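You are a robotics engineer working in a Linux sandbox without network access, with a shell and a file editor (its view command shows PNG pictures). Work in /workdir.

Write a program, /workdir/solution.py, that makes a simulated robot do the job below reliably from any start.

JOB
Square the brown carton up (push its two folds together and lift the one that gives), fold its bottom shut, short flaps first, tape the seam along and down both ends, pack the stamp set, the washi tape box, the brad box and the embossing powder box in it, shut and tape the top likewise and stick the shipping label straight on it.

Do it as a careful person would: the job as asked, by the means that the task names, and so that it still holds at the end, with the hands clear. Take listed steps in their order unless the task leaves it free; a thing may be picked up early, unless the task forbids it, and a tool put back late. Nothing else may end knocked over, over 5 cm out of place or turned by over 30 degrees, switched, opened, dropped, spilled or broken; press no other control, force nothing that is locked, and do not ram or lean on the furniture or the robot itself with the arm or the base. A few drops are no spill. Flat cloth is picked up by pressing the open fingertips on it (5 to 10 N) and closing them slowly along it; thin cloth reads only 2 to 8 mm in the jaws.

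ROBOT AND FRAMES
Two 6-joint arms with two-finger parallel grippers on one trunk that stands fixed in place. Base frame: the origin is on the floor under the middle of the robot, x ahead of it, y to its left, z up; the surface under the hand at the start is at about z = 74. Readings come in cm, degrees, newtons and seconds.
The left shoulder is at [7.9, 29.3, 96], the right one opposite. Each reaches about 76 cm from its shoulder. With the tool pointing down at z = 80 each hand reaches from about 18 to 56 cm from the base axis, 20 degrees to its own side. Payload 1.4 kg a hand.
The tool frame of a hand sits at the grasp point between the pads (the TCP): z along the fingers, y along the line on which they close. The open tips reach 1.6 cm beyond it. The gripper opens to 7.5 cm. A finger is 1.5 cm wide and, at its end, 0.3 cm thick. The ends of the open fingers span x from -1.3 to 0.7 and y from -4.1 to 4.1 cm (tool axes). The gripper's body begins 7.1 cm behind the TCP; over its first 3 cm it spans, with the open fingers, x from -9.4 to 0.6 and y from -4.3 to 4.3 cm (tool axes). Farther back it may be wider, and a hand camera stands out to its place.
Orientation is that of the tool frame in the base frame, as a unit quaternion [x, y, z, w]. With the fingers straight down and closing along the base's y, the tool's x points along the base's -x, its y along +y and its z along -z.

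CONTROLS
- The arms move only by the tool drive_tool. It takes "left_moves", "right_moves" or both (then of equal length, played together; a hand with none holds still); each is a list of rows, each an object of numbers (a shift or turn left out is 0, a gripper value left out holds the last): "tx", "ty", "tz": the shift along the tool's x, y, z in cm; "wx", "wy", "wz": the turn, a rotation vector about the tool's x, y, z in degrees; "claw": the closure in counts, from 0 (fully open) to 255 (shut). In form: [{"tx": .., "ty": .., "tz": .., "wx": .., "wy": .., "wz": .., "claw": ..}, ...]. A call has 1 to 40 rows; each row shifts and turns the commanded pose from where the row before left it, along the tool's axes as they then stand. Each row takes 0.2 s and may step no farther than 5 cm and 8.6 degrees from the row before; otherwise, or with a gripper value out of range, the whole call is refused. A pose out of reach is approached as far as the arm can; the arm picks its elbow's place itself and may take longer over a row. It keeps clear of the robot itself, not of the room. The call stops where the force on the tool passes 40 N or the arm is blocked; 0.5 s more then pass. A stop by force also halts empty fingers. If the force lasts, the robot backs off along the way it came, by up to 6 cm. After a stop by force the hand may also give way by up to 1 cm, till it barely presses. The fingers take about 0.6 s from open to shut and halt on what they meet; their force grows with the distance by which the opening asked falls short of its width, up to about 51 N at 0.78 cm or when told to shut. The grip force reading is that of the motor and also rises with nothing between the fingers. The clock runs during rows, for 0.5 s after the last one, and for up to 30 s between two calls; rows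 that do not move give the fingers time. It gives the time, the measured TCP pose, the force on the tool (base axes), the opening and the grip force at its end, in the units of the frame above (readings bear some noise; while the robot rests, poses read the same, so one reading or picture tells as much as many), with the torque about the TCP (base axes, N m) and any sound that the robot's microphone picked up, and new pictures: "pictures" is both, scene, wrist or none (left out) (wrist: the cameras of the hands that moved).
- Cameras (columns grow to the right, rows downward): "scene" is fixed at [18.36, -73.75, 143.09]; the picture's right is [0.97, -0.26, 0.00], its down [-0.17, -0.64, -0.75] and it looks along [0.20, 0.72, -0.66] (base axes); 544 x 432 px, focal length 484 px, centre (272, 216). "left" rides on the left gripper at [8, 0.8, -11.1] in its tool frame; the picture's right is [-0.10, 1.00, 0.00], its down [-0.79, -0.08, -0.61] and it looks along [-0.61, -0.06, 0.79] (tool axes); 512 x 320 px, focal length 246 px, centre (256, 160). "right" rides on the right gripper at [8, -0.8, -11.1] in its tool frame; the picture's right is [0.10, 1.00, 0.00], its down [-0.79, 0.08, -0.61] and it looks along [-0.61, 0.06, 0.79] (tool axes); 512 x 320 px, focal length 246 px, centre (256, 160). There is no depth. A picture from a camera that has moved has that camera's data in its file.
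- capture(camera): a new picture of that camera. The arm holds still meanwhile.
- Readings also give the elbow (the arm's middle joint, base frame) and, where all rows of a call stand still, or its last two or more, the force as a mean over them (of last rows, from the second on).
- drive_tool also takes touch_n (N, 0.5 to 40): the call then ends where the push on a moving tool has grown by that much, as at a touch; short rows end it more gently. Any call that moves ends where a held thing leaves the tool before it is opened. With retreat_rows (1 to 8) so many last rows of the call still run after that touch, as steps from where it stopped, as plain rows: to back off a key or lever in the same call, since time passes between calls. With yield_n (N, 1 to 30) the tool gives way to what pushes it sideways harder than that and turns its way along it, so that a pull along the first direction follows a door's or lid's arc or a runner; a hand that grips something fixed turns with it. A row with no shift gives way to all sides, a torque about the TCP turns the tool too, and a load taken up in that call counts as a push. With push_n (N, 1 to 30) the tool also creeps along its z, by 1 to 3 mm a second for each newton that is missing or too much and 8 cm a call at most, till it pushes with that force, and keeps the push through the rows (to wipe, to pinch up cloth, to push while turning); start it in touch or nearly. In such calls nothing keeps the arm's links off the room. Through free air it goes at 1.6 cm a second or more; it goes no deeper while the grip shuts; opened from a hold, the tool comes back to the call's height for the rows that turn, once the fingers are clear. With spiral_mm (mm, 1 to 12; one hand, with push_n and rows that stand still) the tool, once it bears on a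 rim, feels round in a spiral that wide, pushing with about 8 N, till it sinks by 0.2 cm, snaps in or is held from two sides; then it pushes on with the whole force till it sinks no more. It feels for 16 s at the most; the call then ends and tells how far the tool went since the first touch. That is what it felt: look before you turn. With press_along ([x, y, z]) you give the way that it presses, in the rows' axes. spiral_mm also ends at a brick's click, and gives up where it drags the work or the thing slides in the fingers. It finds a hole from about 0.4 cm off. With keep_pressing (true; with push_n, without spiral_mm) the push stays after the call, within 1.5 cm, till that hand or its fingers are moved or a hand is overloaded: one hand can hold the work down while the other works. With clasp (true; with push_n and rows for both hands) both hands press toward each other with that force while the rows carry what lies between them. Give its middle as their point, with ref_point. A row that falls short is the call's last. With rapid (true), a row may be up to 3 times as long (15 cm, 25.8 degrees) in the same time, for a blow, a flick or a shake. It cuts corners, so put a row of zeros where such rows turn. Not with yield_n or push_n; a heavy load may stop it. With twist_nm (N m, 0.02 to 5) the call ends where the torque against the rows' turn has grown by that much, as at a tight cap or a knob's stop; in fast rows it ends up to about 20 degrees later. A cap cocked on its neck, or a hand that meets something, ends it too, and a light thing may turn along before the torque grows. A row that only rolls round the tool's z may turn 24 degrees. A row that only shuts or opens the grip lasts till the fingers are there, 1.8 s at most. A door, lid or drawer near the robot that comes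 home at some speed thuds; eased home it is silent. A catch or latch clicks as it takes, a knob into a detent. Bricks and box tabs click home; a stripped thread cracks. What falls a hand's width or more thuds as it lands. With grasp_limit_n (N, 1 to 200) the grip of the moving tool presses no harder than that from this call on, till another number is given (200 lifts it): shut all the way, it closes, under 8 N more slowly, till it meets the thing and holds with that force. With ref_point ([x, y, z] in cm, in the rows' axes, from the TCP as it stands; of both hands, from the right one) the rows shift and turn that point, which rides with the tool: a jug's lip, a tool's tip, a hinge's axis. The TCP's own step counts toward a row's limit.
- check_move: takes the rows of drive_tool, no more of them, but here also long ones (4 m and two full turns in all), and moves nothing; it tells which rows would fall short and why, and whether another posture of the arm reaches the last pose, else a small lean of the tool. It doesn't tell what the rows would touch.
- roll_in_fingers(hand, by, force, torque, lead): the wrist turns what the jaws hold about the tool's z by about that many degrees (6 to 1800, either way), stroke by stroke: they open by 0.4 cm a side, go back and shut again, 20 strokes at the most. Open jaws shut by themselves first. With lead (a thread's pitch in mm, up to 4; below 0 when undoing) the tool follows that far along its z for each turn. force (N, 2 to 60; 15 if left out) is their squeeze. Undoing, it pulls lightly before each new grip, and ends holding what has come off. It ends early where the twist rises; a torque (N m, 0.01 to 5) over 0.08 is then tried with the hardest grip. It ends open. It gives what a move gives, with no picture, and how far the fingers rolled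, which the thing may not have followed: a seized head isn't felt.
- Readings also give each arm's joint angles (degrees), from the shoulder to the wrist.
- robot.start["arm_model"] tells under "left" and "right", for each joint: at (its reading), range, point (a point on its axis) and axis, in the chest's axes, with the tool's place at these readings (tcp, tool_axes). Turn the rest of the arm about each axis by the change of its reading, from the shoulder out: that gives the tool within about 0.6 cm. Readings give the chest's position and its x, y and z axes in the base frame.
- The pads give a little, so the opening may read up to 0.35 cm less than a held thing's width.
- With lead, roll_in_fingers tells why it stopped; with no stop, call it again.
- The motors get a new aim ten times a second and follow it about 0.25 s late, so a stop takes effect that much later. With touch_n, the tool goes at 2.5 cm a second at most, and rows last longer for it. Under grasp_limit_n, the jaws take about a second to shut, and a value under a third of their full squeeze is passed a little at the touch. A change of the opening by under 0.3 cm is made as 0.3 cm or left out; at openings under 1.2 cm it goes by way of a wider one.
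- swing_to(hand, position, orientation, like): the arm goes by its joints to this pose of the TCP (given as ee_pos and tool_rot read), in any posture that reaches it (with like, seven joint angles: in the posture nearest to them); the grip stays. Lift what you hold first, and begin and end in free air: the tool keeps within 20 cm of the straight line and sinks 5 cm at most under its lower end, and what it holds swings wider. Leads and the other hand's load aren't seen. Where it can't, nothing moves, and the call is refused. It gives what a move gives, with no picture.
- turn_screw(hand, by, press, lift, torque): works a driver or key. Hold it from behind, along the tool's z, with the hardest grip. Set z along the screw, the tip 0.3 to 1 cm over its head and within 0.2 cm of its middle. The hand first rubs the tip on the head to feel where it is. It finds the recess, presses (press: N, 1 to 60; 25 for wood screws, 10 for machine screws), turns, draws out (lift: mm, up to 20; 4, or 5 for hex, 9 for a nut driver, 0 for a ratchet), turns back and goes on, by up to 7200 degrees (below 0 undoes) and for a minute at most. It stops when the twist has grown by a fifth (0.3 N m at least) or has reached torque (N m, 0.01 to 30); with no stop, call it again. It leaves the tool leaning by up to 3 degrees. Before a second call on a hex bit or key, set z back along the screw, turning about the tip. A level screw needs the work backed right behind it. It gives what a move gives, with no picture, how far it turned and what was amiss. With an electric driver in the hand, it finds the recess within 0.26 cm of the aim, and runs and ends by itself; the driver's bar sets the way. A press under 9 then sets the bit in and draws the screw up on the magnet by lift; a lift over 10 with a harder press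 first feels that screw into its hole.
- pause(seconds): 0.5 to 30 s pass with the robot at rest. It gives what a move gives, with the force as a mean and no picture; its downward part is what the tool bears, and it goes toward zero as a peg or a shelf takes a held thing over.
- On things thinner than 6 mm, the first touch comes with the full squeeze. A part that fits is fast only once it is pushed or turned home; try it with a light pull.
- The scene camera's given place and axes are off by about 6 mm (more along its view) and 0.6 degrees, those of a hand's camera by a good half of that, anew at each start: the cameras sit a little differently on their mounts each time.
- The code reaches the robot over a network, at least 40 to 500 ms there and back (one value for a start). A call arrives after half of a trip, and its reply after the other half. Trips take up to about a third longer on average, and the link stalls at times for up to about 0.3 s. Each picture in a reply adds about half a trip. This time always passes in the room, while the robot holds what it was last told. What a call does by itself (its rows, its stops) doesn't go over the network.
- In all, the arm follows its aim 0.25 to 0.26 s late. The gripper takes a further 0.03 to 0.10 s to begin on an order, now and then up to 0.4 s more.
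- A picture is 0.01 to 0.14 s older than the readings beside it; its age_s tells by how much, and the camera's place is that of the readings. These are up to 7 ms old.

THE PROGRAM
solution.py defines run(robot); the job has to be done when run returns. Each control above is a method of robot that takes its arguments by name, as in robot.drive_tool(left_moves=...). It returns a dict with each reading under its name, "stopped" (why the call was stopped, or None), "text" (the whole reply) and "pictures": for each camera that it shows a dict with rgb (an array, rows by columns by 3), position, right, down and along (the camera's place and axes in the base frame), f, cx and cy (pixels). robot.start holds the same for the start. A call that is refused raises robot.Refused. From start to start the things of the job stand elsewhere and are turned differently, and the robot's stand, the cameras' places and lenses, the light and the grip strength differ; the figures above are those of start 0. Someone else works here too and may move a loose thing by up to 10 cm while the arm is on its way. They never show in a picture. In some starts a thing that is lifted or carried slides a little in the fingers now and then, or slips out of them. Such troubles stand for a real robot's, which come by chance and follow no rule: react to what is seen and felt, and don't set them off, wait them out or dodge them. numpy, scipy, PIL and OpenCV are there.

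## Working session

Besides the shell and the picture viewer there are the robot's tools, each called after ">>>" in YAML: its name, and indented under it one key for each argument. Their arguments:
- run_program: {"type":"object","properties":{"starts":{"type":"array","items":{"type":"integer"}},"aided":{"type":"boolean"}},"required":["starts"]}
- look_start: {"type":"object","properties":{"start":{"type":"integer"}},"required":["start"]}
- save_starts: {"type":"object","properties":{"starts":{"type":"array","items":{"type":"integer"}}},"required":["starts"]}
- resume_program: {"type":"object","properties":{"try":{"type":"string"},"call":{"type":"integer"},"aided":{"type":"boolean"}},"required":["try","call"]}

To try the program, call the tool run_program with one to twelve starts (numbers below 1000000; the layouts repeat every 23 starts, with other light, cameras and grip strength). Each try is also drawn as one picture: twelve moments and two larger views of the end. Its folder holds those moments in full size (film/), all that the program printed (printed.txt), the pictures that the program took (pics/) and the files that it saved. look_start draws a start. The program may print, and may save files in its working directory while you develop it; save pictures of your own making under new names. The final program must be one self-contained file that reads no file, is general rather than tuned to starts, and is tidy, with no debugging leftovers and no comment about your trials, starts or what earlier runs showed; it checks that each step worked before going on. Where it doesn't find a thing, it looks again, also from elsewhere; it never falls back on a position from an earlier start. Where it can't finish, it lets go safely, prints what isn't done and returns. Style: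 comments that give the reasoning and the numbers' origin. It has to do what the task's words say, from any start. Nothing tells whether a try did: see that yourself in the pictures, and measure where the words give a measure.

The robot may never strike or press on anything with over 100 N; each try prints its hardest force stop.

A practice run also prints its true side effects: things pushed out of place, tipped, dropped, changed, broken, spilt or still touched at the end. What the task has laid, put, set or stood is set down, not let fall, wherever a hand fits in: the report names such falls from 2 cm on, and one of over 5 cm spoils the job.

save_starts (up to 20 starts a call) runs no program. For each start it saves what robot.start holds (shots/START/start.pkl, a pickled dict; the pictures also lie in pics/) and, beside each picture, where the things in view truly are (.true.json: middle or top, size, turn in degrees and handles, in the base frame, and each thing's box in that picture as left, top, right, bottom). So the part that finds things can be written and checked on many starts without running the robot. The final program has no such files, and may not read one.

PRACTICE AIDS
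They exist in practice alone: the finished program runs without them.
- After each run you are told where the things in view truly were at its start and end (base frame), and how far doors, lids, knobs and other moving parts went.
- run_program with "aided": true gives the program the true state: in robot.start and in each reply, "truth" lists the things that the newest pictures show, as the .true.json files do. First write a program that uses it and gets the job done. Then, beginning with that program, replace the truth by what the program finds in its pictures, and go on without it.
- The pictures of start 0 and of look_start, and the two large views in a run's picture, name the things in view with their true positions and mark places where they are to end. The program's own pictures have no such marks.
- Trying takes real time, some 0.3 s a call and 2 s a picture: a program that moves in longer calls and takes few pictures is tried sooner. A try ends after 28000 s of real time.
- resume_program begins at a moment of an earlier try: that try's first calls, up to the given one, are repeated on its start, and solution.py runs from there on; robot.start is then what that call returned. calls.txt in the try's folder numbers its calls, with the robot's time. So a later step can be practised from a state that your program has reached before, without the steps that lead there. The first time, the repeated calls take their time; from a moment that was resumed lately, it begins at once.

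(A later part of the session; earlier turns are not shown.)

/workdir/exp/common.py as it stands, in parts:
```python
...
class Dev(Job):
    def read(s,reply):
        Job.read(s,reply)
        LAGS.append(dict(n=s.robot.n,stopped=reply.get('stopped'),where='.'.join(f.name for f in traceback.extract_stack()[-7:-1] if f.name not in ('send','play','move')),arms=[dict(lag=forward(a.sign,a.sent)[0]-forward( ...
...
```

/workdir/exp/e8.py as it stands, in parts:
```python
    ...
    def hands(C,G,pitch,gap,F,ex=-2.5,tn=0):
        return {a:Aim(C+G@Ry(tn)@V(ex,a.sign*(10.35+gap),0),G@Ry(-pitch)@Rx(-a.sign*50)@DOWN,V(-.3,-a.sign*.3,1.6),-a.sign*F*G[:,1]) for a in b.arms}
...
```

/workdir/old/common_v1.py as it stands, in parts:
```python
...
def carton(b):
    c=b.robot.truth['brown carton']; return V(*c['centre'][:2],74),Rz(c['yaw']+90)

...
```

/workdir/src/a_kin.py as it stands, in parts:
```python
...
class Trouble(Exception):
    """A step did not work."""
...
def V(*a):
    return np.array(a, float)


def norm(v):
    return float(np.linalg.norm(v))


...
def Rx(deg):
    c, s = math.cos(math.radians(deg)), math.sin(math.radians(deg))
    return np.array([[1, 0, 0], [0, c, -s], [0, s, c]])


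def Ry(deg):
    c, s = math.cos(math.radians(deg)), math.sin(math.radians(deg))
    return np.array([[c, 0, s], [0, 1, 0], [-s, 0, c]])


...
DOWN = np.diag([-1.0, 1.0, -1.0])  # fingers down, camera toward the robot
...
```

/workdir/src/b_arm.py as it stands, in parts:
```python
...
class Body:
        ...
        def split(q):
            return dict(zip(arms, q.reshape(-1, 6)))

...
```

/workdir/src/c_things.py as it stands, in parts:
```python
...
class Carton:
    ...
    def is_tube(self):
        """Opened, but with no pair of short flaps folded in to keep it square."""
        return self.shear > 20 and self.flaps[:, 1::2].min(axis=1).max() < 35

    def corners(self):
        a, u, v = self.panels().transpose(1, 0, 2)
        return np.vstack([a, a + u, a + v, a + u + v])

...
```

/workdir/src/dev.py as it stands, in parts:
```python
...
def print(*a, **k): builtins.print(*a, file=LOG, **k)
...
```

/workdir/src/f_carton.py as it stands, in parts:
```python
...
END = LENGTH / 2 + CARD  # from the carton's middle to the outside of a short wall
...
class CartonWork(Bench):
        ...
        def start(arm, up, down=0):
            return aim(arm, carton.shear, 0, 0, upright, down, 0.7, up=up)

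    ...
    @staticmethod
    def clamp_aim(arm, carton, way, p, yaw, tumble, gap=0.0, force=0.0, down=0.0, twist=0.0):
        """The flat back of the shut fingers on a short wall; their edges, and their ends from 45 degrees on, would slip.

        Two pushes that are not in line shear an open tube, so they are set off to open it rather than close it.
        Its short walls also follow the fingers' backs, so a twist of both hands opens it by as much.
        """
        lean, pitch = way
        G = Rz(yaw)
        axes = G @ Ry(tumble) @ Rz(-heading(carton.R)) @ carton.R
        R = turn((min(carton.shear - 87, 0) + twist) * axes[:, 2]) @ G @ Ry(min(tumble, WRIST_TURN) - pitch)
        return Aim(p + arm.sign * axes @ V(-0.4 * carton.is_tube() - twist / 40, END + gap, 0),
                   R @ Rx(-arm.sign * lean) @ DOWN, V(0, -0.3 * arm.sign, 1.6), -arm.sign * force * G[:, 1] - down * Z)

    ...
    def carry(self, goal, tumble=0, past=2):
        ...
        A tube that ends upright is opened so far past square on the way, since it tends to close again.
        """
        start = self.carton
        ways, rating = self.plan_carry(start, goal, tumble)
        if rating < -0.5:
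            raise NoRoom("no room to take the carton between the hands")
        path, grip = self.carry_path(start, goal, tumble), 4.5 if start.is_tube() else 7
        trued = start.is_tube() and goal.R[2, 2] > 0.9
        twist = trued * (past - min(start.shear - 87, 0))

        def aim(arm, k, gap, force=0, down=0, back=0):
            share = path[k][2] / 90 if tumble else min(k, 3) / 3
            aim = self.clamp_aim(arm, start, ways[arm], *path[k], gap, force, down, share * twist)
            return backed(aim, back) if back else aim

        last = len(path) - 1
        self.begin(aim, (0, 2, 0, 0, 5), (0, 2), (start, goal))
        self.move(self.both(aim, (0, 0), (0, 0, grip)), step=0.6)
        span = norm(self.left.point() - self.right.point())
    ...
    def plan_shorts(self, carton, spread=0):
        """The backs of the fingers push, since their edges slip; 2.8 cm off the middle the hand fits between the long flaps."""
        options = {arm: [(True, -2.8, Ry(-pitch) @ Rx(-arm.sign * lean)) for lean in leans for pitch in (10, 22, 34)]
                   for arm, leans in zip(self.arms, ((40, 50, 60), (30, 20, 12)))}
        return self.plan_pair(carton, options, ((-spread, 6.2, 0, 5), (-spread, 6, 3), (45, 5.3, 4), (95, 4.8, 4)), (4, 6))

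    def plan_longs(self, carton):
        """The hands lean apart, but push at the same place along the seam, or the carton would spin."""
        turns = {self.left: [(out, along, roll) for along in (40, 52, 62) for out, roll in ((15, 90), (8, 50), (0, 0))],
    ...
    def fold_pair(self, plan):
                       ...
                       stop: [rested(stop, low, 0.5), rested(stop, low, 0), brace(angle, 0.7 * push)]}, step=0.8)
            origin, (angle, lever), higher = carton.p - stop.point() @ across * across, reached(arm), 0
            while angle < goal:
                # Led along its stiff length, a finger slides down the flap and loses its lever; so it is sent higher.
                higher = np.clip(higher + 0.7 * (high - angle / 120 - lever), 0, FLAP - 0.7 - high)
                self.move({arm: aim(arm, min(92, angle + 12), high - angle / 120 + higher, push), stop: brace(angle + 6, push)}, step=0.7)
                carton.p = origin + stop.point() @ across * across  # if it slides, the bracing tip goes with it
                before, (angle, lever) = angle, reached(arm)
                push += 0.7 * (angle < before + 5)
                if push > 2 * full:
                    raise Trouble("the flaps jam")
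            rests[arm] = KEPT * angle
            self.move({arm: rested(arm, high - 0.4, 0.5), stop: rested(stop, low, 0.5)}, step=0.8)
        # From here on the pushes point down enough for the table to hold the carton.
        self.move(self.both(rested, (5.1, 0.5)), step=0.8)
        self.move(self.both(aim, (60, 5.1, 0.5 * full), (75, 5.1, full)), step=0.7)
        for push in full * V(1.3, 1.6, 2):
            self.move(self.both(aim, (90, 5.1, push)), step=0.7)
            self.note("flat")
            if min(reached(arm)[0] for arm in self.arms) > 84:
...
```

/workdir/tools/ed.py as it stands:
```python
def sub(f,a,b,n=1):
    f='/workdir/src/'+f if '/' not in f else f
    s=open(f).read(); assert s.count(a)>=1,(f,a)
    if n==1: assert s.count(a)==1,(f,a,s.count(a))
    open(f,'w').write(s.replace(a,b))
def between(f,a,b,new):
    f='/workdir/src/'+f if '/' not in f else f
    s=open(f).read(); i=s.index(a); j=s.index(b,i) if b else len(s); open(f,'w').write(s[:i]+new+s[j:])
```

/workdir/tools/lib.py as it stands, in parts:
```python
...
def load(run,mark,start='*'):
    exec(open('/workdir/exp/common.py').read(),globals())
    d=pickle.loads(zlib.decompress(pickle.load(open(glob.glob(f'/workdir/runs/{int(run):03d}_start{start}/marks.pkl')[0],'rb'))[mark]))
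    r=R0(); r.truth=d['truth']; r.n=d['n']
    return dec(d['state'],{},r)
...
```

```bash
cd /workdir && python - <<'EOF'
exec(open('tools/ed.py').read())
f='src/f_carton.py'
sub(f,'''gap=0.0, force=0.0, down=0.0, twist=0.0):''','''gap=0.0, force=0.0, down=0.0, twist=0.0, off=0.0):''')
sub(f,'''        Two pushes that are not in line shear an open tube, so they are set off to open it rather than close it.
        Its short walls also follow the fingers' backs, so a twist of both hands opens it by as much.
''','''        An open tube shears easily: it opens if the two pushes are set off toward its sharp corners, and its short
        walls follow a twist of the hands.
''')
sub(f,'''V(-0.4 * carton.is_tube() - twist / 40, END + gap, 0),
                   R @ Rx(-arm.sign * lean) @ DOWN, V(0, -0.3 * arm.sign, 1.6), -arm.sign * force * G[:, 1] - down * Z)''','''V(-off, END + gap, 0), R @ Rx(-arm.sign * lean) @ DOWN,
                   V(0, -0.3 * arm.sign, 1.6), -arm.sign * force * G[:, 1] - down * Z)''')
sub(f,'''        twist = trued * (past - min(start.shear - 87, 0))
''','''        twist = trued * (past - min(start.shear - 87, 0))
        off = start.is_tube() * (0.4 + 0.05 * twist)  # 2.5 cm would open it by 30 degrees
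''')
sub(f,'down, share * twist)','down, share * twist, off)')
sub(f,'''                push += 0.7 * (angle < before + 5)
                if push > 2 * full:
                    raise Trouble("the flaps jam")
''','''                if push == 2 * full and angle < before + 2:
                    raise Trouble("the flaps jam")
                push = min(push + 0.7 * (angle < before + 5), 2 * full)
''')
sub(f,'''        """The backs of the fingers push, since their edges slip; 2.8 cm off the middle the hand fits between the long flaps."""
        options = {arm: [(True, -2.8, Ry(-pitch) @ Rx(-arm.sign * lean)) for lean in leans for pitch in (10, 22, 34)]
''','''        """The backs of the fingers push, since their edges slip; 2.8 cm off the middle the hand fits between the long flaps.

        A tube tends to close between the pushes, so there they are set off a little toward its sharp corners.
        """
        off = 0.35 * carton.is_tube()
        options = {arm: [(True, -2.8 - arm.sign * off, Ry(-pitch) @ Rx(-arm.sign * lean)) for lean in leans for pitch in (10, 22, 34)]
''')
EOF
cat > /tmp/l1.py <<'EOF'
import pickle,glob,numpy as np,sys
np.set_printoptions(precision=1,suppress=True,linewidth=200)
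rows=[]
for d in sorted(glob.glob('runs/%s_start*'%sys.argv[1])):
    L=pickle.load(open(d+'/lags.pkl','rb'))
    for k,e in enumerate(L):
        if e['stopped'] and 'blocked' in e['stopped']:
            print(d[-2:],e['n'],e['where'][-50:],e['stopped'][11:32])
            for a in e['arms']: print('      lag',a['lag'],round(float(np.linalg.norm(a['lag'])),1),'push',np.array(a['push']),'F',np.array(a['F']),'dq',a['sent']-a['q'])
        else:
            for a in e['arms']: rows.append((np.linalg.norm(a['lag']),np.linalg.norm(a['F']),np.linalg.norm(a['push']),d[-2:],e['n'],e['where'].split('.')[-2:]))
rows.sort(key=lambda r:-r[0])
import collections
c=collections.defaultdict(list)
for r in rows: c['.'.join(r[5])].append(r)
for k,v in sorted(c.items(),key=lambda kv:-kv[1][0][0])[:14]: print(k,len(v),[(round(float(r[0]),1),round(float(r[1]),1)) for r in v[:5]])
EOF
python /tmp/l1.py 131
```

```text
43 444 tape.bring.carry row 7 (left hand): th
      lag [ 2.8 -2.9  6.3] 7.4 push [ 4.  -5.7 -0. ] F [-0.5  0.8 -0.7] dq [ -0.5  -2.   -1.7 -10.2  -0.8   1. ]
      lag [-3.5  3.8  0.2] 5.2 push [-4.   5.7  0. ] F [-0.4  0.9 -0.1] dq [ 2.7 -0.4  1.9  6.1 -5.1  3.4]
53 727 retry.shut.fold_pair row 1 (left hand): th
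      lag [ -3.4   4.1 -10.7] 11.9 push [ 0.  0. -8.] F [0.  1.2 1.7] dq [ 0.3  4.9  2.3 13.4  2.8 -2.9]
      lag [-1.5 -1.1 -2.4] 3.0 push [ 0.  0. -8.] F [-0.7 -1.1  3.1] dq [ 0.2  2.4  1.5 -0.1  5.  -0.5]
53 751 tape.bring.carry row 10 (left hand): t
      lag [ 2.6 -3.8  6.1] 7.6 push [ 4.  -5.7 -0. ] F [-0.2 -0.3 -0.2] dq [  0.3  -2.4  -1.5 -10.   -0.3   2.5]
      lag [-3.3  3.9  1.1] 5.2 push [-4.   5.7  0. ] F [ 0.5 -0.9  0.1] dq [ 2.4  1.1  0.1  8.8 -6.   1.4]
61 344 retry.tape.lay_gun_down row 9 (right hand): t
      lag [-0.2  0.3  0.3] 0.5 push [0. 0. 0.] F [-0.2  0.  -0.5] dq [-0.6  0.1 -0.6  0.9  0.5  0.1]
      lag [ 1.7 -0.9  4.7] 5.1 push [0. 0. 0.] F [-0.8  0.9 -0.6] dq [-0.7 -0.9 -1.8 -7.  -2.   3. ]
62 313 retry.shut.fold_pair row 2 (left hand): th
      lag [-7.6  2.5 -7.5] 11.0 push [ -0.  -0. -10.] F [ 1.1 -0.7  1.1] dq [ 2.2  3.7  3.7 13.5 -2.9 -0.6]
      lag [-2.  -2.3 -3.9] 5.0 push [  0.   0. -10.] F [ 0.1 -0.3  3.4] dq [0.2 3.1 3.  1.6 6.9 0.3]
go.travel 4050 [(13.4, 1.7), (7.4, 1.3), (7.4, 0.6), (5.3, 1.9), (4.7, 3.3)]
roll_down.roll 234 [(11.6, 16.1), (11.6, 15.7), (11.5, 16.2), (11.5, 16.9), (11.4, 15.8)]
roll_along.roll 234 [(11.5, 16.3), (11.5, 16.9), (11.5, 15.7), (11.3, 15.3), (11.3, 14.3)]
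lay_strip.roll 50 [(11.5, 16.6), (11.4, 14.6), (11.3, 15.0), (11.3, 15.8), (11.3, 14.6)]
hold.press 100 [(11.5, 15.5), (11.3, 15.0), (11.3, 15.2), (11.3, 14.8), (11.2, 14.4)]
hold.grip 100 [(11.5, 15.4), (11.3, 15.2), (11.3, 15.5), (11.3, 16.2), (11.2, 14.3)]
roll_up.roll 306 [(11.2, 17.5), (11.2, 16.0), (11.2, 17.0), (11.2, 16.1), (11.2, 15.7)]
lay_strip.settle 88 [(11.1, 16.1), (11.1, 15.8), (11.1, 15.7), (11.1, 15.2), (11.1, 14.3)]
tape.lay_strip 50 [(11.1, 16.4), (11.1, 16.3), (11.1, 14.0), (11.1, 16.9), (11.1, 15.8)]
square_up.square 264 [(10.5, 19.1), (10.4, 16.5), (10.4, 21.1), (10.1, 19.0), (10.1, 17.5)]
fold_pair.pause 90 [(8.8, 8.0), (7.6, 7.5), (7.3, 8.4), (7.0, 8.2), (6.9, 12.4)]
shut.fold_pair 1248 [(8.8, 8.9), (8.7, 9.4), (8.5, 7.4), (8.4, 10.4), (8.4, 7.7)]
bring.carry 658 [(7.4, 11.0), (7.1, 8.3), (6.9, 8.3), (6.9, 7.7), (6.9, 8.4)]
recover.back_off 48 [(7.4, 7.8), (6.8, 4.8), (2.6, 1.8), (2.2, 3.8), (2.1, 5.0)]
```

```bash
cd /workdir && cat src/g_tape.py
```

```text
# ---------------------------------------------------------------------- taping

# The gun's handle is taken with the camera over the roll: only so can the wrist turn it nose down.
GRIP, HOLD, HANDLE_WIDTH = V(-5.8, -1.7, -0.4), Ry(-20) @ np.diag([1.0, -1.0, -1.0]), 2.1
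GUN_WEIGHT, GUN_MIDDLE = 4.5, V(2.5, 0, 0)
GUN_BALLS = np.array([(*p, 2.8) for p in ring(ROLL, 2.3)[::3]] + [(x, -1.8, 0, 1.7) for x in range(-14, -2, 3)]
                     + [(*p, z, 1.3) for p in (ROLLER[:2], (12.5, -2.8), (10.5, -3.5)) for z in (-1.6, 0, 1.6)])
NOSE_DOWN = frame(-X, -Z)  # the gun's axes in the carton's
# The roller's way: y, z over the rim, the gun's lean, and the push along y and downward. The roller's radius
# is 1.2. On the far wall the gun has to lean by over 50 degrees, or its blade meets the rim and cuts.
WALL, TOP, TAIL, NEAR_LEAN, FAR_LEAN = END + 1.2, CARD + 1.5, 5.6, 20, -55
OWN_TAIL = 3.2  # lower down the roller may be on the other strip's tail, and a snap there means no gap
FIRST_HALF = [(-7, 15), (-3.5, 5)]
SECOND_HALF = [(0, -5), (3, -15), (6, -33), (9.5, FAR_LEAN)]
CUT = [(WALL + 1.5, -5.3, -45), (WALL + 4, -4, -33), (WALL + 3, 5, -22)]
STICK, PRESS = 6, 15  # N: tape takes from about 4 on; the left hand keeps the carton from sliding away under that
BAND = np.linspace(V(10.3, -2, 0.1), V(13.1, -5.9, 0.1), 8)  # the middle of the tape between the roll and the roller
TAPE_WIDTH = 4.8


class TapeWork(CartonWork):
    def __init__(self, robot):
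        super().__init__(robot)
        self.gun_home = self.gun_rest = None
        self.hold = HOLD  # the tool's axes in the gun's frame
        self.steer = 0.0  # how far beside the seam the roller is sent, so that it runs on it
        self.strips, self.strip_laid = 0, False

    def gun_point(self, point, p, G, push=O):
        """The aim that brings this point of the held gun to p, with the gun's axes G."""
        return Aim(p, G @ self.hold, (point - GRIP) @ self.hold, push)

    def held_gun(self):
        """Its load and its shape in the tool's axes."""
        return (GUN_WEIGHT, (GUN_MIDDLE - GRIP) @ self.hold), np.c_[(GUN_BALLS[:, :3] - GRIP) @ self.hold, GUN_BALLS[:, 3]]

    def bear_gun(self):
        self.right.load, self.right.cargo = self.held_gun()

    # ------------------------------------------------------- the gun on the table

    def slide_aim(self, place, way):
        back, pitch = way
        p, G = self.gun.on_table(place)
        return Aim(p + G @ V(-back, *GRIP[1:]), G @ Ry(-pitch) @ DOWN, O)

    def plan_slide(self, start, goal):
        def rate(way):
            aims = [self.slide_aim(place, way) for place in (start, goal)]
            return self.rate(self.right, aims + [backed(aim, 10) for aim in aims], self.obstacles(self.gun)[1:], (), 5)

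        return best(itertools.product((7.5, 10, 12.5), (0, 15, -10, 30)), rate, 3)

    def slide_gun(self, goal):
        arm, start = self.right, self.gun.place()
        way, rating = self.plan_slide(start, goal)
        if rating < -0.5:
            raise Trouble("the tape gun is out of reach")
        self.seize(arm, self.gun, lambda place: self.slide_aim(place, way), 5.5, HANDLE_WIDTH)
        self.move({arm: [self.slide_aim(start + share * (goal - start), way) for share in (0.33, 0.67, 1)]}, 1, 3)
        self.settle(arm, within=0.6)
        self.gun.p, self.gun.R = self.gun.on_table(goal)
        self.let_go(arm, 5)
        self.watch(self.gun, arm)

    def lift_aims(self, place, tip):
        """The gun would sag in the jaws if lifted flat, so it is first tipped up on the rim of its roll.

        The rim is drawn back meanwhile, or the roll would swing over by its own width and push the carton.
        """
        p, G = self.gun.on_table(place)
        rim = ROLL + V(0, 4.9, -2.8)
        aims = [self.gun_point(rim, p + G @ (rim - 6.5 * sin(angle) * Y), G @ Rx(-angle)) for angle in (0, tip)]
        return aims + [aims[1].moved(9 * Z)]

    def plan_lift(self, place):
        def rate(tip):
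            aims = self.lift_aims(place, tip)
            boxes = self.obstacles(self.gun)[1:]
            with as_if_holding(self.right, self.held_gun()[0], NOTHING):
                rating = self.rate(self.right, aims[1:], boxes, (), 5)
            return min(rating, self.rate(self.right, [aims[0], backed(aims[0], 10)], boxes, (), 5)) * min(1, tip / 60)**2

        return best((60, 52, 45), rate, 2.6)  # tipped by more than 64 degrees, it would not fall back flat if it slipped

    def stage_gun(self):
        """Slide it aside, out of the carton's way, and turn it till the wrist can take it."""
        self.watch(self.gun, self.right)
        start = self.gun.place()
        if self.gun_home is None:
            self.gun_home = start
        roll = self.gun.on_table(self.gun_home)[0] + Rz(self.gun_home[2]) @ ROLL
        boxes, model = self.obstacles(self.gun)[1:] + STAND, make_things()["tape gun"]

        def rate(place):
            model.p, model.R = model.on_table(place)
            balls = np.c_[model.p + GUN_BALLS[:, :3] @ model.R.T, GUN_BALLS[:, 3]]
            stretch = norm((model.p - shoulder(-1))[:2]) - 48  # farther out the arm sags by over 6 cm under the gun
            rating = min(self.plan_lift(place)[1] - max(stretch, 0) / 5, 1 + clearance(balls, boxes))
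            return min(rating, self.plan_slide(start, place)[1], self.plan_slide(self.gun_home, place)[1]) \
                if rating > 0 else rating

        # The table is only known to reach as far as the handle lay, 6 cm beyond the roll's middle.
        options = sorted(itertools.product(range(0, -17, -4), (-6, -3, 0, 3), range(10, 71, 5)),
                         key=lambda o: -o[0] / 2 + 2 * o[1] + o[2] / 5)
        places = [V(*(roll + V(dx, dy, 0) - Rz(self.gun_home[2] + a) @ ROLL)[:2], self.gun_home[2] + a)
                  for dx, dy, a in options if roll[0] + dx > self.near_edge + 3]
        goal, rating = best(places, rate, 2.6)
        self.note("stage", start, goal, rating)
        if rating < 0:
            raise Trouble("no place from which to take the tape gun")
        self.slide_gun(goal)

    def restore_gun(self):
        for _ in range(3):
            self.watch(self.gun, self.right)
            off = self.gun.place() - self.gun_home
            if norm(off[:2]) < 2 and abs(wrap(off[2])) < 10:
                return
            self.slide_gun(self.gun.place() - V(*off[:2], wrap(off[2])))
        raise Trouble("the tape gun is not back in its place")

    def take_gun(self):
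        arm = self.right
        self.watch(self.gun, arm)
        if self.plan_lift(self.gun.place())[1] < 0.5:
            self.stage_gun()
        tip = self.plan_lift(self.gun.place())[0]
        self.seize(arm, self.gun, lambda place: self.lift_aims(place, tip)[0], 5.5, HANDLE_WIDTH)
        _, tipped, up = self.lift_aims(self.gun.place(), tip)
        self.move({arm: tipped}, swing=4)
        self.bear_gun()
        self.gun_rest, self.gun.p, self.put_back, arm.release = self.gun.place(), None, self.lay_gun_down, None
        self.move({arm: [up.moved(FROM_ABOVE), up]}, step=0.9)

    def lay_gun_down(self):
        arm = self.right
        flat, tipped, up = self.lift_aims(self.gun_rest, self.plan_lift(self.gun_rest)[0])
        if arm.width > HANDLE_WIDTH / 2:
            self.go({arm: up}, pace=0.7)
            self.move({arm: tipped}, step=1)
            arm.load = None
            self.move({arm: flat}, swing=4)
        self.gun.p, self.gun.R = self.gun.on_table(self.gun_rest)
        self.hold = HOLD
        self.let_go(arm, 5.5)

    # -------------------------------------------------------- the gun in the hand

    def measure_gun(self, views):
        """The gun turns in the jaws at times, and the roller has to keep within 1.4 cm of the seam.

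        The band of tape is found in the same pictures as the carton, so the camera's own error cancels.
        """
        p, R = self.right.pose()
        across, angles = np.arange(-3.9, 4, 0.2), np.arange(-25, 25, 0.25)
        inside = np.abs(across) < TAPE_WIDTH / 2
        points = p + np.array([(BAND[:, None] + across[:, None] * Z - GRIP) @ (R @ HOLD.T @ Ry(a)).T for a in angles])
        scores = sum(view.shows("tape", points).mean(1) @ np.where(inside, 1, -1.5) for view in views) / inside.sum()
        if scores.max() < 0.4:
            raise Trouble("cannot see how the tape gun sits in the hand")
        angle = angles[scores > 0.85 * scores.max()].mean()
        self.hold = Ry(-angle) @ HOLD
        self.bear_gun()
        self.note("gun", angle, scores.max(), len(views))
        if abs(angle) > 12:
            raise Trouble("the tape gun has turned in the jaws")

    def gun_aim(self, carton, y, z, lean, along=0.0, down=0.0):
        G = carton.R
        return self.gun_point(ROLLER, carton.p + G @ V(0, y, HEIGHT / 2 + z), G @ Rx(lean) @ NOSE_DOWN, G @ V(0, along, -down))

    @staticmethod
    def press_aim(carton, way, up=0.0, force=0.0):
        """The left fingertips on the top, at x and y, the hand swung, laid over and rolled so far."""
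        x, y, swing, lean, roll = way
        return Aim(carton.p + carton.R @ V(x, y, HEIGHT / 2 + CARD + up),
                   carton.R @ Rz(-swing) @ Rx(-lean) @ Rz(-roll) @ DOWN,
                   V(0.6, 0, 1.6) if roll > 45 else V(-0.3, 0.3, 1.6), -force * Z)

    def plan_taping(self, carton):
        """The left hand first holds both flaps ahead of the gun, then the far one beside the gun's way."""
        shut = carton.folded(0, 90, 90)
        boxes, left, right = self.obstacles(self.carton, self.gun), self.left, self.right
        top = [(y, TOP, lean, 1, STICK) for y, lean in FIRST_HALF[-1:] + SECOND_HALF[1::2]]
        keys = [(-WALL - 2.5, -TAIL, NEAR_LEAN), (-WALL, -TAIL, NEAR_LEAN, STICK), *top, (WALL, -2, FAR_LEAN, -STICK),
                (WALL, -TAIL, FAR_LEAN, -STICK), *CUT[1:]]
        near, far = ([self.gun_aim(shut, *key) for key in part] for part in (keys[:3], keys[2:]))
        with as_if_holding(right, *self.held_gun()):
            ratings = [self.rate(right, near + far[1:], boxes, (), HANDLE_WIDTH)]
            if ratings[0] < -0.5:
                return None, ratings[0]

            def rate(way, guns, width, force):
                aims = [self.press_aim(shut, way, *key) for key in ((0,), (0, force), (6.5 if width else 3,))]
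                rating = self.rate(left, aims, boxes, shut.boxes(), width)
                widths = {left: width / 2, right: HANDLE_WIDTH}
                return min(rating, *(2 * self.apart({left: aims[1], right: gun}, widths) - 1 for gun in guns)) \
                    if rating > 0 else rating

            ahead = best([(0, 6, 0, lean, 90) for lean in (40, 48, 32, 56)], lambda way: rate(way, near, 7, PRESS), 2.5)
            # Held nearer to its corner, the carton would swing round under the roller's push on the far wall.
            beside = best([(5.6, y, swing, lean, roll) for y in (6, 4) for lean in (77, 68, 55) for roll in (90, 15)
                           for swing in (40, 50, 60, 30, 20)], lambda way: rate(way, far, 0, PRESS), 2)
        return (ahead[0], beside[0]), min(*ratings, ahead[1], 2 * beside[1])

    def roll(self, *keys, step=0.5):
        """Move the roller through these keys; gives the y and z that it has got to."""
        carton, aside = self.carton, (-0.7, 0, 0, 0.7)[self.strips % 4]  # a third and fourth strip try beside the first
        aims = [self.gun_aim(carton, *key) for key in keys]
        self.move({self.right: [aim.moved((self.steer + aside) * carton.R[:, 0], aim.push) for aim in aims]}, step=step, swing=3)
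        x, y, z = carton.R.T @ (self.right.point() - carton.p) - HEIGHT / 2 * Z
        self.steer = np.clip(self.steer - 0.6 * (x - aside), -1, 1)
        self.note("roll", keys[-1], V(x, y, z))
        return y, z

    def roll_along(self, keys, y, z):
        """Along the top, from the height that the roller has been found at, so that it presses as much as told."""
        for goal, lean in keys:
            if goal > y:
                y, z = self.roll((goal, min(z, TOP + 0.5), lean, 1, STICK))
                if y < goal - 2 or z < 0.3 and y < 8:
                    raise Trouble("the roller does not run along the top")
        return z

    def roll_up(self):
        """Up the near wall. The arm is soft, so the wall is felt for and the roller pressed down only past the rim."""
        wall = self.roll((-WALL, -TAIL, NEAR_LEAN), (-WALL, -TAIL, NEAR_LEAN, 4))[0]
        if abs(wall + WALL) > 2.5:
            raise Trouble("the roller missed the carton's end")
        for force in STICK + V(0, 2):
            self.roll((wall, -TAIL, NEAR_LEAN, force), (wall, -OWN_TAIL, NEAR_LEAN, force, -1))
            if "rip" in self.heard:
                break
        else:
            raise Trouble("the tape does not take")
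        self.heard = []
        self.roll((wall, -1, NEAR_LEAN, force, -1), (wall, -0.5, NEAR_LEAN, 4, -1))
        y = wall
        for height in np.arange(0.2, 4, 0.6):
            y, z = self.roll((max(wall, y - 1.2), height, NEAR_LEAN, 3, -0.5))
            if y > wall + 2.4 and z > 0.8:  # its axle is a whole radius past the rim
                return self.roll_along(FIRST_HALF, *self.roll((y, TOP, NEAR_LEAN, 0.5, STICK)))
        raise Trouble("the roller does not get over the rim")

    def roll_down(self, top):
        """Over the far rim till the roller drops, and only well below it hard against the wall, or it would jump back up."""
        top = self.roll_along(SECOND_HALF[:-1], -END, top)
        wall, z = self.roll((SECOND_HALF[-1][0], top, FAR_LEAN, 1, STICK))
        for ahead in np.arange(10, 15, 0.7):
            if z < top - 0.9:
                break
            wall, z = self.roll((ahead, top, FAR_LEAN, 0.5, 3), step=0.3)
        else:
            raise Trouble("the roller does not find the far rim")
        before = len(self.heard)
        for down in np.arange(2.5, 7, 0.6):
            wall, z = self.roll((wall, min(z, top - down), FAR_LEAN, -1.5, 0.5), step=0.3)
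            if z < top - 2.6:
                break
        else:
            raise Trouble("the roller does not get down the far end")
        self.roll((wall, z, FAR_LEAN, -STICK, 1), (wall, min(z, -OWN_TAIL), FAR_LEAN, -STICK, 1), step=0.3)
        whole = "snap" not in self.heard and "rip" in self.heard[before:] and self.heard.count("rip") >= 8
        self.note("heard", self.heard)
        self.roll((wall, -TAIL, FAR_LEAN, -STICK, 1), step=0.3)
        return whole

    def lay_strip(self):
        """Up the near end, along the seam, down the far end. Tape rips as it comes off the roll, and snaps at a gap."""
        left, right = self.arms
        waiting = [self.gun_aim(self.carton, -WALL - gap, z, NEAR_LEAN) for z in (1, -2, -5) for gap in (6, 4.5)]
        self.go({right: best(waiting, lambda aim: self.rate(right, [aim], self.obstacles(), (), HANDLE_WIDTH), 2.5)[0]}, pace=0.7)
        points = np.vstack([self.carton.corners()[::3], np.tile(right.point(), (12, 1))])
        views = sum((self.peer(left, points, 30, 46, unit(self.carton.R @ V(0, -slant, -1)), 0.2) for slant in (0.2, 0.7)), [])
        self.measure_gun(self.watch_carton(left, views=views))
        carton = self.carton
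        ways, rating = self.plan_taping(carton)
        if rating < -0.5:
            raise Trouble("no room for the tape gun")
        ahead, beside = ways

        def press(way, *keys):
            self.move({left: [self.press_aim(carton, way, *key) for key in keys]}, step=0.8)
            self.note("press", carton.R.T @ (left.point() - left.aim.p))

        def hold(way, width, *keys):
            """A stretched arm gives so far that the robot takes it for blocked; then less force has to do."""
            for force in (PRESS, 10, 8, 6.5):
                with contextlib.suppress(Stopped):
                    press(way, *keys, (0, force))
                    if left.point()[2] > left.aim.p[2] + 1.8:
                        raise Trouble("the long flaps do not lie down")
                    return self.grip({left: width})
                keys = ()
            raise Trouble("the left hand cannot hold the carton down")

        self.go({left: self.press_aim(carton, ahead, 8)}, {left: 7})
        self.check_carton()
        self.watched, self.doubts = [], [carton.folded(0, 54, 54), carton.folded(0, 90, 90)]
        hold(ahead, 3.5, (6.5,), (3, 3), (0, 9))
        carton.flaps[0, ::2], self.heard, self.steer = 90, [], 0
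        self.strips += 1
        self.move({right: [self.gun_aim(carton, -WALL - gap, -TAIL, NEAR_LEAN) for gap in (4, 2.5)]})
        self.settle(right)
        top = self.roll_up()
        press(ahead, (0,), (4,))
        self.go({left: self.press_aim(carton, beside, 3)}, {left: 0})
        hold(beside, 0, (0,))
        whole = self.roll_down(top)
        try:
            self.roll(*CUT)
        finally:
            self.strip_laid = whole and "snap" in self.heard
        press(beside, (0,), (3,))
        self.park(left)
        if not self.strip_laid:
            raise Trouble("the tape did not stick all the way")

    def bare_spots(self, views, path, normal):
        """How many points of a line on the carton are no redder than the card beside it in any picture that has them.

        Seen at a slant, the tape still raises red against green by 7 %; bare card differs by 2 %.
        """
        carton, most = self.carton, np.full(len(path), np.nan)
        for view in views:
            points = carton.p + (path[:, None] + np.outer((-4.2, -3.6, -1.2, -0.6, 0.6, 1.2, 3.6, 4.2), X)) @ carton.R.T
            pixels = view.project(points)
            if unit(view.eye[0] - points.mean((0, 1))) @ carton.R @ normal > 0.2:
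                red = np.log(cv2.GaussianBlur(view.rgb, (0, 0), 0.8)[view.index(pixels)] + 4.0) @ V(1, -1, 0)
                redder = red[:, 2:6].mean(1) - np.maximum(red[:, :2].mean(1), red[:, 6:].mean(1))
                most = np.fmax(most, np.where(view.sees(pixels).all(1), redder, np.nan))
        self.note("bare", normal, 100 * most)
        return (most < 0.04).sum()

    def check_tape(self):
        """Look at the seam and at both ends."""
        carton = self.carton
        ends = {arm: V(0, arm.sign * END, HEIGHT / 2) - np.outer((1, 2, 3, 4), Z) for arm in self.arms}
        views = sum((self.peer(arm, carton.p + ends[arm] @ carton.R.T, 22, 44, unit(carton.R @ V(0, -arm.sign, -1)), 0.3)
                     for arm in self.arms), [])
        views += self.watch_carton(*self.arms)
        bare = self.bare_spots(views, V(0, 0, HEIGHT / 2 + CARD) + np.outer(np.arange(-9, 10), Y), Z)
        if bare + sum(self.bare_spots(views, ends[arm], arm.sign * Y) for arm in self.arms) > 1:
            self.strip_laid = False
            raise Trouble("there is a gap in the tape")

    def tape(self):
        if not self.strip_laid:
            self.bring(lambda carton: self.plan_taping(carton)[1], (35, 28, 42, 20), V(43, -18))
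            self.take_gun()
            self.lay_strip()
            self.lay_gun_down()
        self.check_tape()
        self.strips, self.strip_laid = 0, False
```

```bash
cd /workdir && awk '/MARK shut1/,/MARK taped1/' runs/131_start43/log.txt | sed 's/ t:.*//; s/; the commanded.*//' | grep -v "watch\|followed\|check" | cut -c1-150 | head -100
```

```text
   real 371 s cpu 57 MARK shut1 279 t 578.6
#279 bring -1.1 C(44.0,-18.0,35.0 s90) 4.0 
#288 clamp 20.9 ((38 15) (38 60)) [-0.1 0.1 -0.1] [-0.0 -0.1 0.1] 
#289 carried true(44.9,-18.5,86.9,36.8) s87 b:96/96/51/53
#290 carried true(44.9,-18.2,85.9,37.0) s87 b:96/96/51/53
#303 confirm tape  [0.0 -0.2 1.1] 0.9 
#307 reach 0 [0.1 -0.1 0.9] 
#312 seize tape  2.2 [-0.0 0.1 -0.0] 
#320 gun -1.5 1.8 3 lateral error -0.26
#325 press [-0.2 -0.2 0.2] 
#329 roll (-11.5 -5.6 20 4) [-0.1 -12.1 -5.8] 
   >>#330 ['heard: rip']
#330 roll (-12.1 -3.2 20 6.0 -1) [-0.2 -12.1 -3.2] 
   >>#331 ['heard: rip']
#331 roll (-12.1 -0.5 20 4 -1) [-0.1 -10.3 1.2] 
#332 roll (-12.1 0.2 20 3 -0.5) [-0.6 -8.0 1.9] 
   >>#333 ['heard: rip']
#333 roll (-8.0 1.9 20 0.5 6) [-0.1 -7.3 1.7] 
   >>#334 ['heard: rip']
#334 roll (-7 1.7 15 1 6) [0.0 -6.0 1.6] 
   >>#335 ['heard: rip']
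#335 roll (-3.5 1.6 5 1 6) [-0.0 -2.5 1.6] 
#336 press [-0.3 0.1 -0.5] 
#338 press [-0.1 -0.0 0.2] 
   >>#340 ['heard: rip']
#340 roll (0 1.6 -5 1 6) [-0.1 0.9 1.7] 
   >>#341 ['heard: rip']
#341 roll (3 1.7 -15 1 6) [0.2 3.8 1.7] 
   >>#342 ['heard: rip']
#342 roll (6 1.7 -33 1 6) [0.3 6.7 1.6] 
   >>#343 ['heard: rip']
#343 roll (9.5 1.6 -55 1 6) [0.5 11.5 -0.7] 
#344 roll (11.5 -0.89 -55 -1.5 0.5) [-0.0 11.9 -1.0] 
   >>#345 ['heard: rip']
#345 roll (11.9 -3.2 -55 -6 1) [-3.9 5.8 0.8] 
#345 heard (rip rip rip rip rip rip rip rip rip) 
#346 roll (11.9 -5.6 -55 -6 1) [-3.6 4.7 0.6] 
   >>#347 ['heard: rip']
#347 roll (14.5 5 -22) [1.1 14.4 5.4] 
#348 press [0.0 0.0 -0.5] 
Trying again: the tape did not stick all the way
   >>#351 ['heard: snap']
#367 confirm tape  [-0.1 -0.2 0.2] 0.89 
#370 reach 0 [-0.1 0.0 1.2] 
#375 seize tape  2.2 [0.2 -0.0 0.1] 
#383 gun 1.2 1.5 3 lateral error 0.63
#388 press [-0.5 1.2 0.1] 
#392 roll (-11.5 -5.6 20 4) [0.0 -12.5 -5.8] 
   >>#393 ['heard: rip']
#393 roll (-12.5 -3.2 20 6.0 -1) [-0.2 -12.6 -2.7] 
   >>#394 ['heard: rip']
#394 roll (-12.5 -0.5 20 4 -1) [-0.6 -8.0 1.8] 
#395 roll (-12.5 0.2 20 3 -0.5) [0.1 -8.3 2.4] 
   >>#396 ['heard: rip']
#396 roll (-8.3 1.9 20 0.5 6) [-0.0 -7.9 1.4] 
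   >>#397 ['heard: rip']
#397 roll (-7 1.4 15 1 6) [0.1 -6.4 1.3] 
   >>#398 ['heard: rip']
#398 roll (-3.5 1.3 5 1 6) [-0.2 -2.3 1.3] 
#399 press [-0.3 0.0 0.3] 
#401 press [-0.2 -0.1 0.3] 
   >>#403 ['heard: rip']
#403 roll (0 1.3 -5 1 6) [-0.0 1.0 1.3] 
   >>#404 ['heard: rip']
#404 roll (3 1.3 -15 1 6) [0.2 3.8 1.4] 
   >>#405 ['heard: rip']
#405 roll (6 1.4 -33 1 6) [0.3 6.6 1.3] 
   >>#406 ['heard: rip']
#406 roll (9.5 1.3 -55 1 6) [0.1 11.5 -1.7] 
#407 roll (11.5 -1.7 -55 -1.5 0.5) [-0.0 11.2 -1.4] 
   >>#408 ['heard: rip']
#408 roll (11.2 -3.2 -55 -6 1) [-0.8 9.7 -2.5] 
#408 heard (rip rip rip rip rip rip rip rip rip) 
   >>#409 ['heard: rip, rip']
#409 roll (11.2 -5.6 -55 -6 1) [-0.5 9.8 -4.8] 
   >>#410 ['heard: snap']
#410 roll (14.5 5 -22) [1.2 14.4 5.5] 
#411 press [0.0 0.1 -0.4] 
#426 bare [0.0 0.0 1.0] [22.5 22.3 22.4 22.1 23.0 21.8 22.0 23.1 22.4 22.7 23.1 22.5 22.9 22.6 22.1 21.8 21.5 22.1 22.0] 
#426 bare [0.0 1.0 0.0] [24.1 20.2 22.3 22.2] 
#426 bare [-0.0 -1.0 -0.0] [1.7 1.6 3.2 5.4] 
Trying again: there is a gap in the tape
#433 bring -26.4 C(44.0,-18.0,35.0 s90) 4.0 
#443 clamp 21.1 ((38 15) (24 45)) [-0.2 0.2 -0.1] [-0.0 -0.1 0.0] 
   >>#444 ['stopped in row 7 (left hand): the arm was blocked (hand on something outside)
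Trying again: stopped in row 7 (left hand): the arm was blocked (hand on something outside)
#461 confirm tape  [-0.1 -0.1 0.7] 0.91 
#465 reach 0 [-0.2 -0.4 0.9] 
#470 seize tape  2.2 [0.0 -0.1 -0.2] 
#478 gun 1.1 1.7 3 lateral error 0.62
#483 press [-0.4 1.3 0.1] 
#487 roll (-11.5 -5.6 20 4) [0.8 -12.2 -6.1] 
   >>#488 ['heard: rip']
#488 roll (-12.2 -3.2 20 6.0 -1) [0.6 -12.4 -3.2] 
   >>#489 ['heard: rip']
#489 roll (-12.2 -0.5 20 4 -1) [0.7 -11.9 0.0] 
#490 roll (-12.2 0.2 20 3 -0.5) [0.3 -10.0 1.4] 
#491 roll (-11.2 0.8 20 3 -0.5) [0.2 -7.0 1.7] 
   >>#492 ['heard: rip']
#492 roll (-7.0 1.9 20 0.5 6) [0.8 -6.3 1.6] 
```

```bash
cd /workdir && head -20 tools/pics.py; python - <<'EOF'
import pickle
L=pickle.load(open('runs/131_start43/log.pkl','rb'))
print([(e['n'],list(e['pictures'])) for e in L if 345<e['n']<430])
EOF
```

```text
# pics.py run cols scale call[:cam] ...   (pictures by call number from log.pkl)
import sys,glob,pickle,cv2,numpy as np
r=sys.argv[1].split(':'); L=pickle.load(open(glob.glob(f'/workdir/runs/{int(r[0]):03d}_start'+(r[1] if len(r)>1 else '*')+'/log.pkl')[0],'rb'))
cols=int(sys.argv[2]); s=float(sys.argv[3]); ims=[]
if len(sys.argv)==4: print(' '.join('%d%s'%(e['n'],k[0]) for e in L for k in e['pictures'])); sys.exit()
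for a in sys.argv[4:]:
    n,*c=a.split(':'); lo,hi=(n.split('-')*2)[:2]
    for e in L:
        for k,p in e['pictures'].items():
            if int(lo)<=e['n']<=int(hi) and (not c or k[0] in c[0]):
                i=cv2.imdecode(p['rgb'],1)[...,::-1]; i=cv2.resize(i,None,fx=s,fy=s,interpolation=cv2.INTER_CUBIC if s>1 else cv2.INTER_AREA).copy()
                cv2.putText(i,'%d %s'%(e['n'],k),(3,12),0,.42,(0,255,255),1); ims.append(i)
h=max(i.shape[0] for i in ims); w=max(i.shape[1] for i in ims); M=np.zeros(((len(ims)+cols-1)//cols*h,cols*w,3),'u1')
for k,i in enumerate(ims): r,c=divmod(k,cols); M[r*h:r*h+i.shape[0],c*w:c*w+i.shape[1]]=i
cv2.imwrite('/workdir/v/a.png',M)
[(358, ['left']), (360, ['right']), (361, ['scene']), (364, ['right']), (365, ['scene']), (367, ['right']), (380, ['left']), (382, ['left']), (383, ['scene']), (385, ['scene']), (386, ['left']), (387, ['right']), (419, ['left']), (421, ['right']), (423, ['left']), (425, ['right']), (426, ['scene'])]
```

```bash
cd /workdir && python tools/pics.py 131:43 3 0.9 361 383 419 421 425 426
```

```text
(no output)
```

View /workdir/v/a.png

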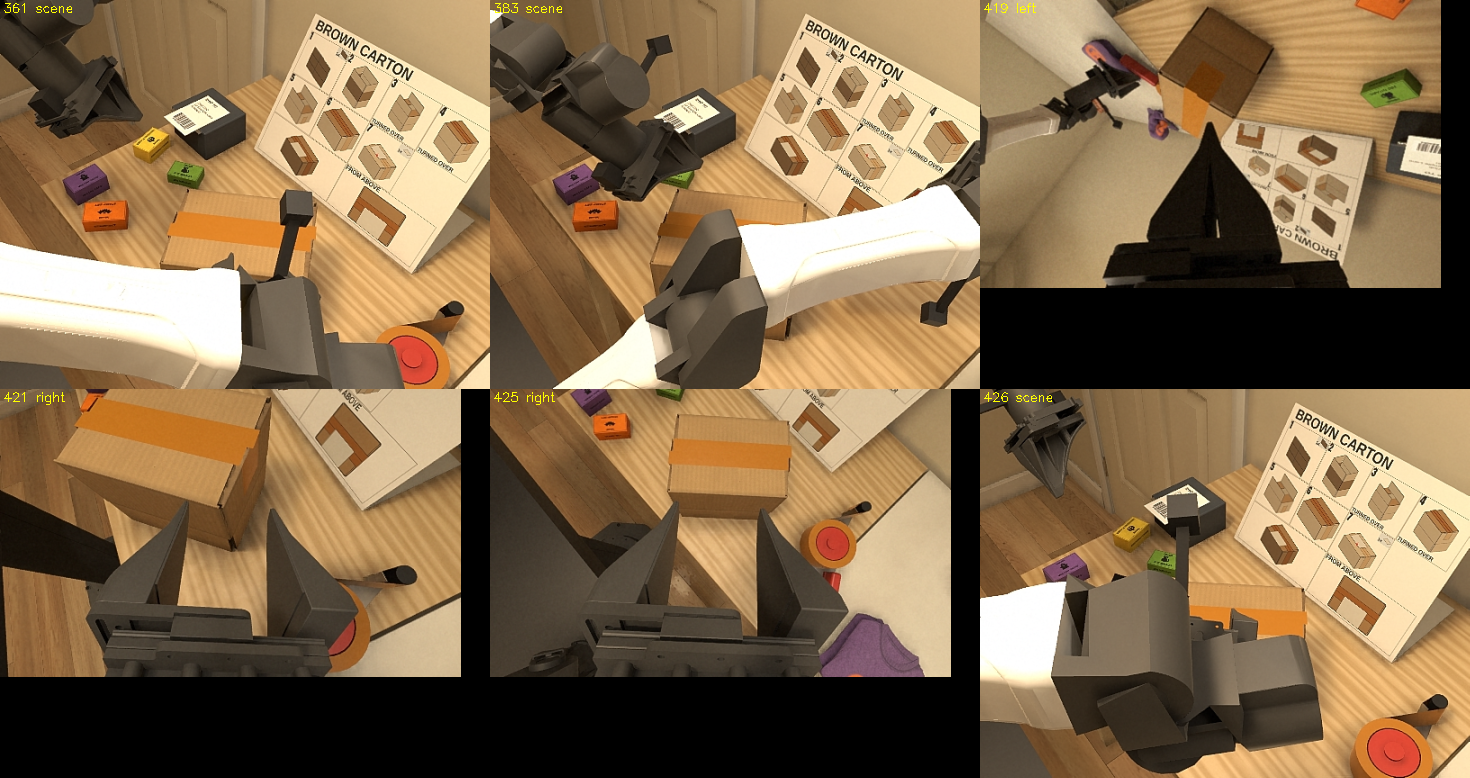

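```bash
cd /workdir && for d in runs/131_start* runs/129_start*; do grep -v ">>" $d/log.txt | grep -B1 -A2 "roll (.* -55 -6 1)" | grep "roll (.* -55 " | sed 's/#[0-9]* roll //; s/(.*-55 -1.5 0.5)/\n/; s/(.*)//' | tr -d '\n' | sed 's/ \[/[/g; s/\]\(\[[^]]*\]\[[^]]*\]\)\[/]\1 | [/g' | sed "s/^/$(basename $d | sed 's/_start/:/') /"; echo; done | cut -c1-230
```

```text
131:43 [-0.0 11.9 -1.0] [-3.9 5.8 0.8] [-3.6 4.7 0.6] [-0.0 11.2 -1.4] [-0.8 9.7 -2.5] [-0.5 9.8 -4.8] [0.4 11.7 -1.5] [0.2 11.0 -3.0] [0.5 11.0 -5.3] [-0.0 12.2 -1.0] [-0.5 11.7 -3.3] [-0.3 11.7 -5.7] 
131:49 [-0.5 11.4 -1.9] [-0.9 10.2 -3.2] [-0.4 10.2 -5.5] [-0.7 11.3 -2.2] [-0.2 11.5 -3.5] [-0.2 11.0 -5.6] 
131:52 [-0.2 12.5 -1.1] [-0.9 11.2 -2.9] [-0.4 11.2 -5.3] [-0.1 12.2 -1.1] [-0.0 12.4 -3.4] [-0.0 12.4 -5.8] 
131:53 [-0.1 11.7 -1.1] [-1.1 10.5 -2.9] [-0.3 10.5 -5.2] [-0.5 11.8 -1.2] [-0.6 11.2 -3.3] [-0.4 11.3 -5.7] 

131:56 [-0.5 11.4 -1.5] [-0.7 10.1 -2.9] [-0.3 10.2 -5.2] [-0.8 11.2 -1.9] [-0.8 9.9 -3.0] [-0.3 10.0 -5.6] 
131:57 [-0.2 11.6 -1.3] [-0.4 10.8 -3.1] [-0.3 10.8 -5.4] [-0.5 11.6 -1.1] [-0.0 11.8 -3.1] [-0.9 10.1 -5.3] 
131:58 [0.0 11.2 -1.8] [-0.5 10.3 -2.8] [-0.2 10.4 -5.3] [-0.7 11.4 -1.6] [-0.7 10.4 -2.9] [-0.3 10.3 -5.2] 
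131:59 [-0.2 11.3 -1.3] [-0.1 11.3 -2.8] [-0.2 11.2 -5.4] [-0.1 11.5 -1.0] [-0.3 11.1 -2.9] [-0.2 11.1 -5.4] 
131:60 [-0.3 11.7 -1.2] [-0.7 10.3 -2.5] [-0.5 10.4 -4.9] [-0.2 11.8 -1.3] [-0.4 11.2 -2.9] [-0.3 11.2 -5.4] 
131:61 [-0.1 11.9 -1.6] [-0.5 10.9 -2.8] [-0.5 10.8 -5.0] [-0.2 12.0 -1.4] [-0.8 11.3 -3.2] [-0.6 11.3 -5.4] 
131:62 [-0.7 11.5 -1.0] [-0.6 10.6 -2.9] [-0.3 10.7 -5.3] [-1.3 12.4 -1.6] [-0.8 11.9 -3.3] [-0.2 11.9 -5.7] [-1.4 12.2 -1.7] [-0.6 12.0 -3.2] [-0.3 12.0 -5.7] 
129:24 [-0.5 11.9 -1.3] [-0.6 10.9 -3.0] [-0.4 10.9 -5.4] [-0.6 12.0 -0.9] [-0.4 11.4 -3.1] [-0.4 11.3 -5.3] 
129:25 [-0.1 12.3 -1.3] [-0.9 11.1 -2.7] [-0.5 11.1 -5.1] [-0.1 11.6 -1.5] [-1.2 10.4 -2.8] [-0.7 10.4 -5.2] 
129:28 [-0.0 11.4 -1.7] [-0.5 10.3 -2.9] [-0.3 10.3 -5.3] [-0.3 11.5 -1.4] [-0.5 10.8 -3.4] [-0.2 10.8 -5.7] 
129:30 [-0.8 11.7 -1.6] [-0.8 10.7 -3.0] [-0.4 10.7 -5.0] [-0.2 11.9 -1.3] [-0.1 12.2 -3.1] [-0.0 12.3 -5.6] 
129:33 [-0.5 11.6 -1.9] [-0.5 10.6 -2.8] [-0.3 10.6 -5.2] [-0.5 11.8 -1.5] [-0.4 11.1 -3.1] [-0.1 11.1 -5.5] 
129:34 [-0.3 11.8 -1.7] [-0.5 11.0 -3.0] [-0.4 11.0 -5.3] [-0.3 12.2 -1.7] [-0.2 12.5 -3.5] [-0.0 12.5 -5.9] 
129:37 [-0.5 11.6 -1.1] [-0.7 10.8 -2.9] [-0.4 10.7 -5.2] [-0.3 11.4 -1.5] [-0.6 10.4 -3.0] [-0.4 10.4 -5.5] 
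129:39 [-0.2 11.3 -1.4] [-0.6 10.3 -2.6] [-0.4 10.3 -5.1] [0.0 11.6 -1.7] [-0.4 11.0 -2.9] [-0.2 11.1 -5.3] 
129:41 [0.1 11.5 -1.4] [-0.9 10.0 -2.7] [-0.6 10.1 -5.0] [-0.2 11.7 -1.6] [-0.6 10.7 -2.9] [-0.5 10.7 -5.2] 
129:42 [-0.1 11.9 -1.2] [-0.8 10.8 -3.2] [-0.5 10.8 -5.5] [-0.1 12.0 -1.3] [-0.8 10.9 -3.0] [-0.6 10.9 -5.3] 
129:44 [-0.3 11.6 -1.1] [-0.7 10.7 -3.1] [-0.2 10.8 -5.6] [-0.4 11.7 -1.1] [-0.7 10.9 -3.1] [-0.3 10.8 -5.4] 
129:45 [0.3 11.8 -1.3] [-0.6 11.0 -2.0] [-0.4 11.0 -4.3] [0.2 11.8 -1.3] [-0.6 11.1 -2.0] [-0.4 11.2 -4.3] 
```

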